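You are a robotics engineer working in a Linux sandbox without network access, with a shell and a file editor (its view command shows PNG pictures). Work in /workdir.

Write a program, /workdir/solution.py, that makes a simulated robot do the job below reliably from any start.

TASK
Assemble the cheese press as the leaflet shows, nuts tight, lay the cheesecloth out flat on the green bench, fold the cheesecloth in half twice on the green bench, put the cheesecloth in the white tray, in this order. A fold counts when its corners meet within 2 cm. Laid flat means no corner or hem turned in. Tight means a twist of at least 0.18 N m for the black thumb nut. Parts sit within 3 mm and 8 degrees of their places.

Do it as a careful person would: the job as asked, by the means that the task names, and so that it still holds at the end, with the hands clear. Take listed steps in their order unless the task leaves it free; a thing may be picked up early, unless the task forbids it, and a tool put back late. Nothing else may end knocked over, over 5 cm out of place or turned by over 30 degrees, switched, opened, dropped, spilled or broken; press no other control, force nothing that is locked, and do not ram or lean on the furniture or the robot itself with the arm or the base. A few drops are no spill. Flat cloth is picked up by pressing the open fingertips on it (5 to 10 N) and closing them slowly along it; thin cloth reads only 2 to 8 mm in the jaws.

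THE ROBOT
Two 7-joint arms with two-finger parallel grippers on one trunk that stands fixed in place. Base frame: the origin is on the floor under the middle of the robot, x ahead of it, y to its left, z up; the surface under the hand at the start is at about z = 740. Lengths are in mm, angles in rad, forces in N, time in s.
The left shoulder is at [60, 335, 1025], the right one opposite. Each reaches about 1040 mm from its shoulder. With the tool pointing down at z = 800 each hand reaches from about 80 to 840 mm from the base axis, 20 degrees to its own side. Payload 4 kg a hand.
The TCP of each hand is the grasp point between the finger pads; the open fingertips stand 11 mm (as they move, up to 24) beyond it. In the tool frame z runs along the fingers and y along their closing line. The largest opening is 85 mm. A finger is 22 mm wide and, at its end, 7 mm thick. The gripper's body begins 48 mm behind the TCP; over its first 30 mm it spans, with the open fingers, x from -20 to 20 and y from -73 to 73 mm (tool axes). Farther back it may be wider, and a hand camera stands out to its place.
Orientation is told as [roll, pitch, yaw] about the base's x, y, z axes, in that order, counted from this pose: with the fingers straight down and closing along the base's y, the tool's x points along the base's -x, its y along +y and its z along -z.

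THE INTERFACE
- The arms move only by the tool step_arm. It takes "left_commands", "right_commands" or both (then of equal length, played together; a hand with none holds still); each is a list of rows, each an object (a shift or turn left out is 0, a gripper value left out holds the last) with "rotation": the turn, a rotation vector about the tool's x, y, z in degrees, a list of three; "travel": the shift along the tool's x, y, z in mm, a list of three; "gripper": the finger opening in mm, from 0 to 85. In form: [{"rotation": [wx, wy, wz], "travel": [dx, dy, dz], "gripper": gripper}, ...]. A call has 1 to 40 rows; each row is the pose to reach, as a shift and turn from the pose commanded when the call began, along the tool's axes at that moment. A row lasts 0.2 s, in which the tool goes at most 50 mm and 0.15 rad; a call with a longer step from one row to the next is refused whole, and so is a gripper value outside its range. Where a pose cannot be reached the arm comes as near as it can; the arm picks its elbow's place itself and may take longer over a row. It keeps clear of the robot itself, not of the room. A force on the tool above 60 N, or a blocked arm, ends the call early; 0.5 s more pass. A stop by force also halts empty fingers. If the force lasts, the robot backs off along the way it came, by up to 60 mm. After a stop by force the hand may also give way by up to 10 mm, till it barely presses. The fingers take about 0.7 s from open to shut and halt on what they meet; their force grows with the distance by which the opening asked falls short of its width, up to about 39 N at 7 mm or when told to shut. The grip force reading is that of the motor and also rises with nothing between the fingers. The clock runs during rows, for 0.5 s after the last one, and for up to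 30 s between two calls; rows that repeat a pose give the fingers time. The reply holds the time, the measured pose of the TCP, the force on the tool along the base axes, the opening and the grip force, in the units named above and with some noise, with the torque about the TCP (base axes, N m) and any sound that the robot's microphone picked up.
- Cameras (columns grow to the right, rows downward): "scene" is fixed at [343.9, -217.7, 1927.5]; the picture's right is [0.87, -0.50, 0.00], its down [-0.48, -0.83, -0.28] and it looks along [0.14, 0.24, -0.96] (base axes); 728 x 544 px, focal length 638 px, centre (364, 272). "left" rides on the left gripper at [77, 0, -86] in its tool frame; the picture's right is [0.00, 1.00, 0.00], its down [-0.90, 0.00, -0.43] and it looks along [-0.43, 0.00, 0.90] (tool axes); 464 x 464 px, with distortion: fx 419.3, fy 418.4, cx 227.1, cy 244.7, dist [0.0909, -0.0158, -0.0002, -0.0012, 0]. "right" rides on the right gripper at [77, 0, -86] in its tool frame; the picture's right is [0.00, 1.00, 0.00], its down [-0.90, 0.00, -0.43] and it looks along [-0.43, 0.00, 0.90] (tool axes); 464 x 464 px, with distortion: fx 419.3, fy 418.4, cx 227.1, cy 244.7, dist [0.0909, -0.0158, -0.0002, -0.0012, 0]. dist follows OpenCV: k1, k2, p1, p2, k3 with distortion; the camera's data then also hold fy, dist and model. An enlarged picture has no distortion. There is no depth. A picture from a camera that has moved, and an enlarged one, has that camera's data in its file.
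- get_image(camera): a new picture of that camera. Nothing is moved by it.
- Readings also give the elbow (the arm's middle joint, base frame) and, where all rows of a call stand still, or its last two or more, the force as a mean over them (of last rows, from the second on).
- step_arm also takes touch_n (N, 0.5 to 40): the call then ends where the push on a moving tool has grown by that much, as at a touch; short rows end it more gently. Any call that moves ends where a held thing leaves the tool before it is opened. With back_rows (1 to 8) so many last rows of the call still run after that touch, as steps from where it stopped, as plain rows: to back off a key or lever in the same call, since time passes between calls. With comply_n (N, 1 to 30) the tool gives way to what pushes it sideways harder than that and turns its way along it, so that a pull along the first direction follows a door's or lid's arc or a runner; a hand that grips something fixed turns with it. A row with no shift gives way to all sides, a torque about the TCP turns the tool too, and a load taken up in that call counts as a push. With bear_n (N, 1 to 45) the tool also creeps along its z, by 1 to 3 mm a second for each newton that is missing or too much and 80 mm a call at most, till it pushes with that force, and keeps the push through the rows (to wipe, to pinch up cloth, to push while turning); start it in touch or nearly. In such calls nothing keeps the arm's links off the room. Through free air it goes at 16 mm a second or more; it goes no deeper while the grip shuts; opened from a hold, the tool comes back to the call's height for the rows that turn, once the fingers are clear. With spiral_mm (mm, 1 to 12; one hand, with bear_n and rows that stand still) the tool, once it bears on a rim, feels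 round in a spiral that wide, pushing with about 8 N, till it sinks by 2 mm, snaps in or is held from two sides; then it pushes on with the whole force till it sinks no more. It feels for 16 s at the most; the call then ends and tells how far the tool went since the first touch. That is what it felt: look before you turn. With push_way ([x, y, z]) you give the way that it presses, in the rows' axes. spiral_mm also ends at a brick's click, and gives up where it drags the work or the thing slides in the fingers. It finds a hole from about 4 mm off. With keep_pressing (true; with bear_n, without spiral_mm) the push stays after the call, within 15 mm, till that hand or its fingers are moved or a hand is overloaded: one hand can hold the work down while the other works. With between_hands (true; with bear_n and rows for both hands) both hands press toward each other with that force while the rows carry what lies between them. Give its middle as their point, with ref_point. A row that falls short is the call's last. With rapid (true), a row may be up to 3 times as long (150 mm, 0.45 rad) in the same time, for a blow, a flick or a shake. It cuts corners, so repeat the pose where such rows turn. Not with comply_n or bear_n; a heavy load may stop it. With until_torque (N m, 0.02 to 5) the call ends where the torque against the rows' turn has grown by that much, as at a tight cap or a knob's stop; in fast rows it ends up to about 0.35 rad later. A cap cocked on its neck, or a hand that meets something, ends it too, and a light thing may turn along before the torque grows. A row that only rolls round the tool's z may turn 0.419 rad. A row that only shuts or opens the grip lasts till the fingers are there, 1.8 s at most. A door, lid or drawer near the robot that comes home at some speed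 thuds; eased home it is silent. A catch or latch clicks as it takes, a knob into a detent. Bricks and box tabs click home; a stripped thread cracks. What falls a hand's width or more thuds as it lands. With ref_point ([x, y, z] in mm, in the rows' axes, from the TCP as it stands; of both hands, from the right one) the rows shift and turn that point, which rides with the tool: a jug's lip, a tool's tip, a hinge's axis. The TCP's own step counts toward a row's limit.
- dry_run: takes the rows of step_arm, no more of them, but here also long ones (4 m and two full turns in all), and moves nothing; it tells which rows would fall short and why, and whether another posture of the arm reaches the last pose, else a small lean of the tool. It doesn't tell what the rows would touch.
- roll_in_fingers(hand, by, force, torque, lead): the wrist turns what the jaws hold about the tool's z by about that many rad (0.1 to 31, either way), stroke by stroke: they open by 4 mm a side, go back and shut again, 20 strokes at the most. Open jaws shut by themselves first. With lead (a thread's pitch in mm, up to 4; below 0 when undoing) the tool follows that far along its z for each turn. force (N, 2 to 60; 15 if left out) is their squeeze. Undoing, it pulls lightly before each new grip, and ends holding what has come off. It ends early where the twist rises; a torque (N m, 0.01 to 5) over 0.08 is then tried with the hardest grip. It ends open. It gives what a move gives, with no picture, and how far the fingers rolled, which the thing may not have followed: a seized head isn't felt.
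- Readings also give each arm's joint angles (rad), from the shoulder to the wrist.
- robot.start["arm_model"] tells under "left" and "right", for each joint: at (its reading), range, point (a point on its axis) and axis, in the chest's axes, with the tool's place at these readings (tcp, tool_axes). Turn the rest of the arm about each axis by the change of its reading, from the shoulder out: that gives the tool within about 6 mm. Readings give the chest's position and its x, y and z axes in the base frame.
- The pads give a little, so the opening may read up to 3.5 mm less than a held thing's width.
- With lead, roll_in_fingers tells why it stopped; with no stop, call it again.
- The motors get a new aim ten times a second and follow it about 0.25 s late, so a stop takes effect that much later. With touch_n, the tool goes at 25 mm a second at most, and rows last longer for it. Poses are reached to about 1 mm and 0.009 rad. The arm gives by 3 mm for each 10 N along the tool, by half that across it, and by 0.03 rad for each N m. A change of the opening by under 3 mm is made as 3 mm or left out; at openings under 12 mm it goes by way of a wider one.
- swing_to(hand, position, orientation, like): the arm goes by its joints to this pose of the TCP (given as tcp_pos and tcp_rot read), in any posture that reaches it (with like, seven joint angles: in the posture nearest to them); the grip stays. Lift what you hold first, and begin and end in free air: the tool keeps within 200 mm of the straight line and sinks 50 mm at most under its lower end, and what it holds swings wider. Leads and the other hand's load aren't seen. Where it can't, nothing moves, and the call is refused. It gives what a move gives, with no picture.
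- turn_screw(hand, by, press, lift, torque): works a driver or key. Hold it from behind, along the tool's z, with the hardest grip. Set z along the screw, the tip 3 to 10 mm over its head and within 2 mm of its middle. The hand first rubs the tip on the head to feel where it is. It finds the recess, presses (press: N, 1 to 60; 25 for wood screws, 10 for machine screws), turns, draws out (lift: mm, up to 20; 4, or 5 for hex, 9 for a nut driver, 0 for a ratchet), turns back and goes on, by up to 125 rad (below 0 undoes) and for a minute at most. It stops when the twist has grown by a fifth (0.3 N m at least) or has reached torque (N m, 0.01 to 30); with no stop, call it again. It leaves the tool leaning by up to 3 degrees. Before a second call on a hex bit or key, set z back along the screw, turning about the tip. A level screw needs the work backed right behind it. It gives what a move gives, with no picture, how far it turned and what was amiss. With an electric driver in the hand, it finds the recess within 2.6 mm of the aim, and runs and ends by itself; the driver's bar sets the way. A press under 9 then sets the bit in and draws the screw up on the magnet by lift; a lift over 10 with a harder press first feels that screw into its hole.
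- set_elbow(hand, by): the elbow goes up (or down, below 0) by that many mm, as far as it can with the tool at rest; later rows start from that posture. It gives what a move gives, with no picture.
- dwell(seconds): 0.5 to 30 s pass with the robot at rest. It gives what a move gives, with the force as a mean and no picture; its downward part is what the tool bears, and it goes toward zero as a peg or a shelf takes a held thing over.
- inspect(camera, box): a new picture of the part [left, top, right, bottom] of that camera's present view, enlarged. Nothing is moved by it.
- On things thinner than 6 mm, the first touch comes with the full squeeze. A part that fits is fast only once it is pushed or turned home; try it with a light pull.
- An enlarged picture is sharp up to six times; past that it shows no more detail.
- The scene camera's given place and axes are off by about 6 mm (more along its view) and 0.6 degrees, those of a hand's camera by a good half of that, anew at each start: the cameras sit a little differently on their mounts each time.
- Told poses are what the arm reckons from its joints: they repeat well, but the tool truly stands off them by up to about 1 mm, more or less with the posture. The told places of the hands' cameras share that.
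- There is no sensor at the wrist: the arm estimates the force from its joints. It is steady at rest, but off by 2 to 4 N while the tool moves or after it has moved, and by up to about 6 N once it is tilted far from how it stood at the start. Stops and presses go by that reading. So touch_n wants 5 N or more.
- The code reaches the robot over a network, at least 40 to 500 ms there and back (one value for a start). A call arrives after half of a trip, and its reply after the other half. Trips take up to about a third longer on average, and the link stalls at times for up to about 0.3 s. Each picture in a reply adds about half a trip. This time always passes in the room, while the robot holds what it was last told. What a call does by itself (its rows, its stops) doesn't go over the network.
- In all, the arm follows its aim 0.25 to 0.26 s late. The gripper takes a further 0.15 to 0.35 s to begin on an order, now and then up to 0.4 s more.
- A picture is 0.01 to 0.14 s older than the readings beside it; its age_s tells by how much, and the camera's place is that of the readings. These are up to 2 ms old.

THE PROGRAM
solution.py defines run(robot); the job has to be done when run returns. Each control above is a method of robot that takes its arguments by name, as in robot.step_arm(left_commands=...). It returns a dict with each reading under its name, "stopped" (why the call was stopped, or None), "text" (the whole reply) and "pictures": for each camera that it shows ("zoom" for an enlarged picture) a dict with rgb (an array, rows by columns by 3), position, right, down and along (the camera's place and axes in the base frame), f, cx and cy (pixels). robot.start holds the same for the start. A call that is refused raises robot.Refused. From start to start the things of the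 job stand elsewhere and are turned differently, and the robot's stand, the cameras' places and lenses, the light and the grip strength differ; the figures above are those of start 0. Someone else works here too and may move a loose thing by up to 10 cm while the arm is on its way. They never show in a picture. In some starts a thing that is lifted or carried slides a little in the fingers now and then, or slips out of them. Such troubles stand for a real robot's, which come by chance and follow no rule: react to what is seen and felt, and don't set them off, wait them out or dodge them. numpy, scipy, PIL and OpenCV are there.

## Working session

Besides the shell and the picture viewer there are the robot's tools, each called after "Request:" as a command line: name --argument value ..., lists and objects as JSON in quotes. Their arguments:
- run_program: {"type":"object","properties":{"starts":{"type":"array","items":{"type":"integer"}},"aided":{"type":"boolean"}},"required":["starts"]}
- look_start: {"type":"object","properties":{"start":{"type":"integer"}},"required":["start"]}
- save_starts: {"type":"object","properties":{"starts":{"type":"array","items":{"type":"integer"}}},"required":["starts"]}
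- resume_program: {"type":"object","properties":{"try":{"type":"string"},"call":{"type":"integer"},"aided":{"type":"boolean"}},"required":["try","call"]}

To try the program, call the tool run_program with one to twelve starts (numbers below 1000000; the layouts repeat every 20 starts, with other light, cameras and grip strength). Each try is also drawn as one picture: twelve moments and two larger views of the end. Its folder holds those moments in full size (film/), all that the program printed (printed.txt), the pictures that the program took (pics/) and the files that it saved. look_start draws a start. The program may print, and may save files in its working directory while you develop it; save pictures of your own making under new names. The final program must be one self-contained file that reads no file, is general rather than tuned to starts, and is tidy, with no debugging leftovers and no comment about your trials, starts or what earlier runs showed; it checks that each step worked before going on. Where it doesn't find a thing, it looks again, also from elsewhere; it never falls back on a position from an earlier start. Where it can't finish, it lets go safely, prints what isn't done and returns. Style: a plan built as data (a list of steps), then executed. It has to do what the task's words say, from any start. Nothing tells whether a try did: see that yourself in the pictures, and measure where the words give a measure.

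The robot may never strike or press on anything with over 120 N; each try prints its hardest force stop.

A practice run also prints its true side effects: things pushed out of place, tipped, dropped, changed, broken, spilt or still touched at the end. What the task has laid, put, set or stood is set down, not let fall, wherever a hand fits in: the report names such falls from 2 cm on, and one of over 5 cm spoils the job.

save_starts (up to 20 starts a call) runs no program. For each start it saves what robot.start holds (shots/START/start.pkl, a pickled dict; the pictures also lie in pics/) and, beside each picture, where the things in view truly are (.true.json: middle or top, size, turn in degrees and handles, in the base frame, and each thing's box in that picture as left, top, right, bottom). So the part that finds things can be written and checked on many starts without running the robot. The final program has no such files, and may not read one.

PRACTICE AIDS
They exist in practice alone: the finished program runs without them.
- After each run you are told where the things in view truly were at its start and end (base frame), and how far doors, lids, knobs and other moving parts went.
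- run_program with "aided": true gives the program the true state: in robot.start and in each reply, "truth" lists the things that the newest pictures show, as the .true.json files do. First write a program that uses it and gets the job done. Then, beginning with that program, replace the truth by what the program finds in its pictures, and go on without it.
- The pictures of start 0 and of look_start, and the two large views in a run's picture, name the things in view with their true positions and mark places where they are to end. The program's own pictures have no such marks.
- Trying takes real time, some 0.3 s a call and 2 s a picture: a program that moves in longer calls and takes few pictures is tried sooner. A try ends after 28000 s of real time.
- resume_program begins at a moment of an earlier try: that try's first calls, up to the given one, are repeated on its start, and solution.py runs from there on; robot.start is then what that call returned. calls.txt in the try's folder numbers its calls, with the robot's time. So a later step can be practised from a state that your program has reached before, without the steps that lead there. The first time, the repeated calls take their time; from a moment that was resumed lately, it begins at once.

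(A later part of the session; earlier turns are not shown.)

```bash
cd /workdir; cat dev/20_vision.py dev/25_models.py dev/30_parts.py dev/35_job.py dev/80_exec.py
```

```text
# ---------------------------------------------------------------- pictures

MOUNT_DOUBT = vec(3.0, 3.0, 4.0, 0.007, 0.007, 0.007)


class View:
    """A picture with its camera, whose axes are right, down and along. Blockers are shapes in the way."""

    def __init__(self, picture, mount=np.zeros(6), blockers=()):
        self.rgb = np.asarray(picture["rgb"])[..., :3]
        self.smooth = cv2.GaussianBlur(self.rgb.astype(np.float32), (0, 0), 0.7)
        self.blockers = list(blockers)
        axes = np.column_stack([picture["right"], picture["down"], picture["along"]])
        self.told = Frame(vec(*picture["position"]), Rotation.from_matrix(axes).as_matrix())
        self.focal = vec(picture["f"], picture.get("fy", picture["f"]))
        self.centre = vec(picture["cx"], picture["cy"])
        self.dist = np.resize(np.asarray(picture.get("dist", np.zeros(5)), float), 5)
        self.size = vec(self.rgb.shape[1], self.rgb.shape[0])
        self.camera = self.told
        self.remount(mount)

    def remount(self, mount):
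        """Sets how far the camera sits off its told place: a shift and a turn, in its own axes."""
        self.camera = self.told @ Frame(mount[:3], turned(mount[3:]))

    def distorted(self, xy):
        k1, k2, p1, p2, k3 = self.dist
        x, y = xy[..., 0], xy[..., 1]
        r2 = np.minimum(x * x + y * y, 2.0)
        gain = 1 + r2 * (k1 + r2 * (k2 + r2 * k3))
        return np.stack([x * gain + 2 * p1 * x * y + p2 * (r2 + 2 * x * x),
                         y * gain + p1 * (r2 + 2 * y * y) + 2 * p2 * x * y], -1)

    def pixels(self, points):
        local = self.camera.local(points)
        return self.distorted(local[..., :2] / np.maximum(local[..., 2:], 1.0)) * self.focal + self.centre

    def rays(self, pixels):
        seen = (np.asarray(pixels, float) - self.centre) / self.focal
        xy = seen.copy()
        for _ in range(5):
            xy += seen - self.distorted(xy)
        return np.concatenate([xy, np.ones_like(xy[..., :1])], -1) @ self.camera.R.T

    def on_level(self, pixels, z):
        rays = self.rays(pixels)
        return self.camera.p + rays * (z - self.camera.p[2]) / rays[..., 2:]

    def shows(self, pixels, margin=2):
        return np.all((pixels >= margin) & (pixels <= self.size - 1 - margin), axis=-1)

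    def tints(self, blur=1.0):
        """Redness, blueness and brightness as logarithms, so that a colour cast is a plain offset."""
        red, green, blue = cv2.split(np.log(cv2.GaussianBlur(self.rgb.astype(np.float32), (0, 0), blur) + 4))
        return cv2.merge([red - green, blue - green, green])

    def bench_tints(self, blur=1.0):
        """The tints less those of the bench, which is the least red of what the picture shows."""
        tints = self.tints(blur)
        return tints - np.median(tints[tints[..., 0] < np.percentile(tints[..., 0], 15)], axis=0)


def sample(image, pixels):
    """The image's values at these pixels, which may be an array of any shape."""
    flat = np.asarray(pixels, np.float32).reshape(-1, 2)
    padded = np.resize(flat, (-(-len(flat) // 256), 256, 2))
    values = cv2.remap(image, padded, None, cv2.INTER_LINEAR, borderMode=cv2.BORDER_REPLICATE)
    return values.reshape(-1, *image.shape[2:])[:len(flat)].reshape(*np.shape(pixels)[:-1], *image.shape[2:])


def cleaned(mask, size=3):
    disc = cv2.getStructuringElement(cv2.MORPH_ELLIPSE, (size, size))
    return cv2.morphologyEx(cv2.morphologyEx(mask.astype(np.uint8), cv2.MORPH_OPEN, disc), cv2.MORPH_CLOSE, disc)


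def contours_of(mask):
    found = cv2.findContours(mask.astype(np.uint8), cv2.RETR_EXTERNAL, cv2.CHAIN_APPROX_NONE)[0]
    return [c[:, 0].astype(float) for c in sorted(found, key=cv2.contourArea, reverse=True)]


def bench_area(tints, margin):
    """A mask of the bench with all that lies on it, widened by margin pixels."""
    green = cleaned((tints[..., 0] < 0.09) & (np.abs(tints[..., 1]) < 0.08), 5)
    outlines = [c for c in contours_of(green) if len(c) > 40]
    if not outlines:
        return np.ones_like(green)
    hull = cv2.convexHull(np.concatenate(outlines).astype(np.int32))
    area = cv2.fillConvexPoly(np.zeros_like(green), hull, 1)
    return cv2.polylines(area, [hull], True, 1, max(1, int(2 * margin)))


# ---------------------------------------------------------------- shapes, and fitting them to pictures

@dataclass
class Round:
    """An upright cylinder in a thing's own frame."""
    radius: float
    bottom: float
    top: float
    x: float = 0.0

    def holds(self, points, margin):
        inside = np.hypot(points[..., 0] - self.x, points[..., 1]) < self.radius + margin
        return inside & (points[..., 2] > self.bottom - margin) & (points[..., 2] < self.top + margin)

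    def edges(self, eye, spacing):
        """Points on the two rims and on the outline as seen from eye, with the edges' directions."""
        angles = np.linspace(0, 2 * PI, max(14, int(2 * PI * self.radius / spacing)), endpoint=False)
        out = np.column_stack([np.cos(angles), np.sin(angles), 0 * angles])
        lines = [(vec(self.x, 0, z) + out * self.radius, np.cross(UP, out)) for z in (self.bottom, self.top)]
        toward = at_height(eye, 0) - vec(self.x, 0, 0)
        if norm(toward) > self.radius:
            for sign in (-1, 1):
                foot = along(heading(toward) + sign * math.acos(self.radius / norm(toward))) * self.radius
                lines.append(segment(foot + vec(self.x, 0, self.bottom), foot + vec(self.x, 0, self.top), spacing))
        return lines


@dataclass
class Block:
    """A box between two corners in a thing's own frame."""
    low: tuple
    high: tuple

    def holds(self, points, margin):
        return np.all((points > vec(*self.low) - margin) & (points < vec(*self.high) + margin), axis=-1)

    def edges(self, eye, spacing):
        corners = [vec(x, y, z) for x in (self.low[0], self.high[0]) for y in (self.low[1], self.high[1])
                   for z in (self.low[2], self.high[2])]
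        return [segment(corners[i], corners[i | bit], spacing) for i in range(8) for bit in (1, 2, 4) if not i & bit]


def segment(a, b, spacing):
    count = max(1, int(norm(b - a) / spacing))
    return a + np.outer((np.arange(count) + 0.5) / count, b - a), np.tile(unit(b - a), (count, 1))


@dataclass
class Shape:
    """Solids less holes. Its chief edges lie at the height face; spacing is that of the points on its edges."""
    solids: list
    holes: list = field(default_factory=list)
    face: float = 0.0
    spacing: float = 4.0

    def hides(self, points, eye):
        rays = eye - points
        rays /= np.linalg.norm(rays, axis=1, keepdims=True)
        way = points[:, None] + rays[:, None] * np.r_[1:10:1.5, 10:70:3, 70:150:6][:, None]
        inside = np.any([solid.holds(way, -0.15) for solid in self.solids], axis=0)
        for hole in self.holes:
            inside &= ~hole.holds(way, 0.15)
        return inside.any(axis=1)

    def edges(self, eye):
        lines = [line for body in self.solids + self.holes for line in body.edges(eye, self.spacing)]
        points, directions = (np.concatenate(part) for part in zip(*lines))
        seen = ~self.hides(points, eye)
        return points[seen], directions[seen]


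def fingertip(gap):
    """How far the fingertips stand beyond the TCP at this opening."""
    return float(np.interp(gap, [0, 20, 40, 60, 85], [24.3, 23.8, 22.2, 18.8, 11.0]))


def fingers(gap):
    """The fingers and their knuckles in the tool's frame, a little too large."""
    inner, tip = gap / 2 - 1, fingertip(gap) + 1
    spans = [(12, inner, inner + 13, -40, tip), (16, inner + 2, inner + 22, -50, tip - 30), (21, inner, 80, -70, tip - 45)]
    return Shape([Block((-x, min(s * a, s * b), low), (x, max(s * a, s * b), high))
                  for x, a, b, low, high in spans for s in (-1, 1)])


def visible_edges(view, shape, frame):
    """The edge points that the picture should show: in the thing's frame, as pixels, and the pixels' normals."""
    points, directions = shape.edges(frame.local(view.camera.p))
    pixels = view.pixels(frame.place(points))
    keep = view.shows(pixels, 3)
    for other, place in view.blockers:
        keep[keep] = ~other.hides(place.local(frame.place(points[keep])), place.local(view.camera.p))
    ahead = view.pixels(frame.place(points + directions * 0.5)) - pixels
    length = np.linalg.norm(ahead, axis=1)
    keep &= length > 0.35 * np.median(length)
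    return points[keep], pixels[keep], ahead[keep][:, ::-1] * vec(-1, 1) / length[keep, None]


def nearest_edges(view, pixels, normals, reach):
    """How far along each normal the picture has an edge, and how clear that is, from 0 to 1."""
    steps = np.arange(-reach - 1, reach + 1.01, 0.5)
    line = pixels[:, None] + normals[:, None] * steps[:, None]
    colours = sum(sample(view.smooth, line + (normals[:, ::-1] * vec(-s, s))[:, None]) for s in (-1.2, 0, 1.2)) / 3
    slope = np.linalg.norm(colours[:, 2:] - colours[:, :-2], axis=-1)
    contrast = slope / (np.linalg.norm(colours[:, 1:-1], axis=-1) + 35)
    before, here, after = slope[:, :-2], slope[:, 1:-1], slope[:, 2:]
    clear = ((here >= before) & (here > after)) * contrast[:, 1:-1] ** 2 / (contrast[:, 1:-1] ** 2 + 0.025 ** 2)
    offsets = steps[2:-2] + 0.25 * (after - before) / np.maximum(2 * here - before - after, 1e-6)
    best = np.arange(len(pixels)), np.argmax(clear * np.exp(-(steps[2:-2] / reach) ** 2), axis=1)
    return np.clip(offsets[best], -reach, reach), clear[best]


def agreement(views, shape, frame):
    """The share of the shape's visible edges that the pictures bear out."""
    marks = []
    for view in views:
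        _, pixels, normals = visible_edges(view, shape, frame)
        if len(pixels):
            offsets, clear = nearest_edges(view, pixels, normals, 2)
            marks.extend(clear * np.exp(-(offsets / 1.3) ** 2))
    return float(np.sum(marks)) / max(len(marks), 25)


def fit(views, shape, start, doubt, reaches=(6, 4, 3, 2, 2), mount=None):
    """Moves the shape from start till its edges lie on the pictures' edges.

    doubt is how far start may be off, as a shift and a turn. If a mount is given, it is refined in place.
    """
    scale = np.r_[doubt, [] if mount is None else MOUNT_DOUBT]
    state = np.r_[np.zeros(6), [] if mount is None else mount] / scale

    def placed(values):
        if mount is not None:
            mount[:] = (values * scale)[6:]
            for view in views:
                view.remount(mount)
        return start.nudged(values * scale)

    def misses(values):
        frame = placed(values)
        return np.concatenate([np.sum((view.pixels(frame.place(points)) - goals) * normals, axis=1)
                               for view, points, goals, normals, _ in matches])

    for reach in reaches:
        matches = []
        for view in views:
            points, pixels, normals = visible_edges(view, shape, placed(state))
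            if len(points):
                offsets, clear = nearest_edges(view, pixels, normals, reach)
                matches.append((view, points, pixels + normals * offsets[:, None], normals, clear))
        if not matches:
            break
        clear = np.concatenate([match[-1] for match in matches])
        miss = misses(state)
        slopes = np.column_stack([(misses(state + step) - miss) / 0.01 for step in np.eye(len(state)) * 0.01])
        change = np.zeros(len(state))
        for width in (reach, reach / 2, reach / 3, reach / 3):
            weighted = slopes.T * clear / (1 + ((miss + slopes @ change) / width) ** 2) / reach
            change = -np.linalg.solve(weighted @ slopes + np.eye(len(state)), weighted @ miss + state)
        state = state + change
    return placed(state)


@dataclass
class Kind:
    """A kind of rigid thing: about where its origin rests, how far it spreads and how much it may lie tilted.

    period is the turn after which it looks the same (0 if it is round); tint is its colour at the points patch.
    """
    name: str
    shape: Shape
    rest: float
    spread: float
    patch: np.ndarray
    tint: tuple
    tilt: float = 0.0
    period: float = 0.0

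    def yaws(self, middle, half_range):
        return middle + np.arange(-half_range, half_range + 1e-6, 4 / self.spread) if self.period else [0.0]

    def tilts(self):
        if self.period:
            return [vec(roll, 0, 0) for roll in np.unique(self.tilt * np.linspace(-1, 1, 7))]
        return [np.zeros(3)] + [along(way * PI / 4) * tilt for way in range(8) for tilt in np.arange(self.tilt, 0.1, -0.33)]

    def doubt(self, level=False):
        loose = self.tilt > 0 and not level
        tilt = 0.25 if loose else 0.002
        return vec(6, 6, 5 if loose else 0.3, tilt, tilt, 0.08 if self.period else 0.001)


class Scan:
    """A picture laid flat on the level of a thing's chief edges, for trying the thing at many places."""

    def __init__(self, view, kind, centre, reach, step, likeness=None):
        self.view, self.kind, self.step = view, kind, step
        self.centre = centre + UP * kind.shape.face
        self.reach, self.margin = int(reach / step), int((kind.spread + 25) / step)
        ticks = np.arange(-self.reach - self.margin, self.reach + self.margin + 1) * step
        pixels = view.pixels(self.centre + np.stack(np.meshgrid(ticks, ticks, 0.0, indexing="ij"), -1)[:, :, 0])
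        blur = max(0.3, 0.4 * step * view.focal[0] / norm(view.camera.p - self.centre))
        flat = np.log(sample(cv2.GaussianBlur(view.smooth, (0, 0), blur), pixels) + 20)
        across, down = (cv2.Sobel(flat, cv2.CV_32F, a, 1 - a, scale=1 / 8) for a in (0, 1))
        slopes = [np.linalg.norm(across * math.cos(a) + down * math.sin(a), axis=-1) for a in np.arange(12) * PI / 12]
        weight = view.shows(pixels) / (np.hypot(slopes[0], slopes[6]) + 0.04)
        self.edges = [cv2.GaussianBlur(np.maximum(slopes[i] - slopes[i - 6], 0) * weight, (0, 0), 0.6) for i in range(12)]
        self.likeness = None if likeness is None else sample(likeness, pixels)

    def flattened(self, points):
        return (self.view.on_level(self.view.pixels(points), self.centre[2]) - self.centre)[:, :2]

    def mean_over(self, maps, spots):
        side = 2 * self.reach + 1
        cells = np.clip(np.rint(spots / self.step).astype(int) + self.margin, 0, 2 * self.margin)
        return sum(image[i:i + side, j:j + side] for image, (i, j) in zip(maps, cells)) / len(cells)

    def peaks(self, turn, count):
        """The best places for the thing in this posture, as (score, frame)."""
        shape = self.kind.shape
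        frame = Frame(self.centre - turn @ UP * shape.face, turn)
        points, directions = shape.edges(frame.local(self.view.camera.p))
        chief = np.abs(points[:, 2] - shape.face) < 25
        spots = self.flattened(frame.place(points[chief]))
        ahead = self.flattened(frame.place(points[chief] + directions[chief])) - spots
        ways = np.rint(np.arctan2(ahead[:, 1], ahead[:, 0]) * 12 / PI + 6).astype(int) % 12
        scores = self.mean_over([self.edges[way] for way in ways], spots)
        if self.likeness is not None:
            patch = self.flattened(frame.place(self.kind.patch))
            scores = scores * self.mean_over([self.likeness] * len(patch), patch)
        cells = np.argwhere(scores == ndimage.maximum_filter(scores, 7))
        cells = cells[np.argsort(-scores[tuple(cells.T)])[:count]]
        return [(scores[tuple(cell)], Frame(frame.p + vec(*(cell - self.reach) * self.step, 0), turn)) for cell in cells]


def distinct(rated, apart):
    """The frames of (rating, frame) pairs, the best first, without those too near a better one."""
    kept = []
    for _, frame in sorted(rated, key=lambda item: -item[0]):
        if all(norm(frame.p - other.p) > apart for other in kept):
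            kept.append(frame)
    return kept


def find_from_afar(view, kind, centre, reach):
    """Places on the bench where the scene camera may show such a thing, the likeliest first."""
    tints = view.bench_tints()
    off_colour = np.hypot((tints[..., 0] - kind.tint[0]) / 0.14, (tints[..., 1] - kind.tint[1]) / 0.1)
    overhang = 0.5 * (kind.rest + kind.shape.face - BENCH) * view.focal[0] / norm(view.camera.p - centre)
    likeness = ((0.2 + np.exp(-0.5 * off_colour ** 2)) * bench_area(tints, overhang)).astype(np.float32)
    scan = Scan(view, kind, at_height(centre, kind.rest), reach, 2.5, likeness)
    rated = []
    for rough in distinct([peak for yaw in kind.yaws(0, kind.period / 2) for peak in scan.peaks(about_z(yaw), 8)], 10)[:12]:
        frame = fit([view], kind.shape, rough, kind.doubt(level=True), (3, 2, 2))
        colour = float(np.mean(sample(likeness, view.pixels(frame.place(kind.patch)))))
        rated.append((agreement([view], kind.shape, frame) * min(1.0, colour + 0.1), frame))
    return distinct([item for item in rated if item[0] > 0.35], 25)


def find_nearby(view, kind, guess, reach):
    """The best placement of a thing within reach of guess in a hand's picture, and how well it agrees."""
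    scan = Scan(view, kind, guess.p, reach, 1.0 if kind.spread < 50 else 1.5)
    peaks = [peak for yaw in kind.yaws(guess.yaw, 0.13) for tilt in kind.tilts()
             for peak in scan.peaks(about_z(yaw) @ turned(tilt), 1)]
    frames = [fit([view], kind.shape, rough, kind.doubt(), (7, 5, 4, 3, 2, 2))
              for _, rough in sorted(peaks, key=lambda peak: -peak[0])[:12]]
    rated = [(frame, agreement([view], kind.shape, frame)) for frame in frames]
    return max(rated, key=lambda item: item[1] - 0.4 * min(item[0].tilt, 0.1))


# ---------------------------------------------------------------- the things of the job

def ring(radius, z):
    return np.array([along(i * PI / 6) * radius + UP * z for i in range(12)])


ROD_X = 72.0
ROD_TOP = 140.0
RODS = [body for x in (-ROD_X, ROD_X) for body in (Round(3.9, 24.2, ROD_TOP, x), Round(6.9, 24.1, 24.2, x))]
BAR_HOLES = [Round(4.85, 0.2, 17.9, x) for x in (-ROD_X, ROD_X)]

BASE = Kind("base", Shape([Block((-99.6, -59.5, 3.2), (99.6, 59.5, 22.7)), Round(38.1, 22.7, 26.8), *RODS], face=22.7),
            rest=BENCH, spread=118, patch=ring(50, 23), tint=(0.39, -0.16), period=PI)
HOOP = Kind("hoop", Shape([Round(43.1, 0.8, 51.6)], [Round(38.9, 0.8, 51.6)], face=51.6),
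            rest=BENCH + 9, spread=45, patch=ring(41, 52), tint=(0.14, 0.18), tilt=0.2)
FOLLOWER = Kind("follower", Shape([Round(37.5, 0.2, 13.2), Round(15.9, 13.2, 70.0)], face=13.2, spacing=3.0),
                rest=BENCH + 9, spread=45, patch=ring(27, 13), tint=(0.42, -0.18), tilt=0.2)
BAR = Kind("bar", Shape([Block((-92.1, -15.1, 0.2), (92.1, 15.1, 17.9))], BAR_HOLES, face=17.9),
           rest=BENCH + 13, spread=95, patch=segment(vec(-60, 0, 18), vec(60, 0, 18), 10)[0], tint=(0.47, 0.03),
           tilt=0.65, period=PI)
NUT = Kind("nut", Shape([Round(15.9, 5.6, 16.4)], [Round(4.05, 5.6, 16.4)], face=16.4, spacing=2.5),
           rest=BENCH + 7, spread=18, patch=ring(10, 16), tint=(0.23, 0.14), tilt=0.7)
TRAY = Kind("tray", Shape([Block((-120, -120, 0), (120, 120, 30))], [Block((-117, -117, 4), (117, 117, 30))], face=30, spacing=8.0),
            rest=BENCH, spread=170, patch=ring(118, 30), tint=(0.17, 0.11), period=PI / 2)


# ---------------------------------------------------------------- what the robot knows

class Job:
    """The arms, the cameras and what has been found so far."""

    def __init__(self, robot):
        self.arms = Arms(robot)
        self.scene = View(self.arms.call("get_image", camera="scene")["pictures"]["scene"])
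        self.mounts = {camera: np.zeros(6) for camera in ("scene", *HANDS)}
        self.landmarks = []
        self.overview = None
        self.base = None
        self.fitted = []
        self.loose_nuts = []
        self.carried = None
        self.wound = {-ROD_X: 0.0, ROD_X: 0.0}

    def look(self, hand):
        picture = self.arms.call("get_image", camera=hand)["pictures"][hand]
        return View(picture, self.mounts[hand], [(fingers(self.arms.gap(hand)), self.arms.tool(hand))])

    def zoom(self, centre, half_x, half_y):
        """An enlarged scene picture of this part of the bench."""
        corners = [at_height(centre, BENCH + 20) + vec(a * half_x, b * half_y, 0) for a in (-1, 1) for b in (-1, 1)]
        pixels = self.scene.pixels(np.array(corners))
        box = np.clip([*pixels.min(0), *pixels.max(0)], 0, [*self.scene.size] * 2)
        reply = self.arms.call("inspect", camera="scene", box=[int(value) for value in box])
        return View(reply["pictures"]["zoom"], self.mounts["scene"])

    def survey(self):
        """Parks the arms and takes a picture of the whole bench."""
        self.arms.park()
        self.overview = View(self.arms.call("get_image", camera="scene")["pictures"]["scene"], self.mounts["scene"])
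        return self.overview

    def add_landmark(self, seen, true):
        """Corrects the scene camera by a point that it showed at seen and a hand's camera at true."""
        self.scene.remount(self.mounts["scene"])
        self.landmarks.append((self.scene.pixels(seen), true))
        pixels, points = (np.array(part) for part in zip(*self.landmarks))

        def misses(mount):
            self.scene.remount(mount)
            return np.r_[(self.scene.pixels(points) - pixels).ravel() / 0.7, mount / (2 * MOUNT_DOUBT)]

        self.mounts["scene"] = least_squares(misses, np.zeros(6), x_scale=MOUNT_DOUBT, loss="soft_l1").x
        self.scene.remount(self.mounts["scene"])

    def free_spot(self, footprint):
        """A level frame on bare bench in the left hand's easy reach, with room for these (x, radius) discs."""
        step = 5.0
        ground = np.stack(np.meshgrid(np.arange(200, 850, step), np.arange(-250, 600, step), BENCH, indexing="ij"), -1)[:, :, 0]
        pixels = self.overview.pixels(ground)
        tints = sample(self.overview.bench_tints(2.0), pixels)
        bare = (tints[..., 0] < 0.17) & (np.abs(tints[..., 1] + 0.02) < 0.1) & self.overview.shows(pixels)
        room = ndimage.distance_transform_edt(np.pad(cleaned(bare), 1))[1:-1, 1:-1] * step
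        distance = np.linalg.norm((ground - shoulder("left"))[..., :2], axis=-1)
        awkward = 0.5 * np.maximum(np.abs(distance - 470) - 170, 0) + 0.01 * distance
        for rod in rods_of(self.base):
            awkward += np.maximum(125 - np.linalg.norm(ground - rod, axis=-1), 0)
        choices = []
        for yaw in np.arange(12) * PI / 12:
            spare = np.min([ndimage.shift(room, -along(yaw)[:2] * x / step, order=0) - radius for x, radius in footprint], axis=0)
            rating = np.minimum(spare, 20) - awkward
            choices.append((rating.max(), ground.reshape(-1, 3)[rating.argmax()], yaw))
        _, place, yaw = max(choices, key=lambda choice: choice[0])
        return Frame(place, about_z(yaw))


# ---------------------------------------------------------------- carrying out a plan

@dataclass
class Step:
    """One step of the plan. Its action checks its own result and raises Trouble if that is not right."""
    name: str
    action: object
    arguments: tuple = ()
    tries: int = 4


def recover(job):
    """Sets down what is carried and takes the hands up, open, from wherever they were stopped."""
    arms = job.arms
    for hand in HANDS:
        arms.resync(hand)
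    if job.carried is not None:
        part = job.carried[0]
        arms.grip("left", 0)
        if arms.gap("left") > part.width - 3.5:
            set_down(job)
        job.carried = None
    if "right_still pressing with" in arms.reading:
        release_base(job)
    for hand in HANDS:
        if arms.tool(hand).p[2] < 930:
            arms.grip(hand, min(85.0, max(arms.gap(hand) + 14, 30)))
            arms.move(hand, within_reach(hand, arms.aim[hand].at(950)), speed=120)


def attempt(job, step):
    """Tries a step till it works or its tries are used up. Returns whether it worked."""
    for _ in range(step.tries):
        try:
            step.action(job, *step.arguments)
            return True
        except Trouble as trouble:
            print(f"{step.name}: {trouble}")
        try:
            recover(job)
        except Trouble as trouble:
            print(f"clearing up: {trouble}")
    return False
```

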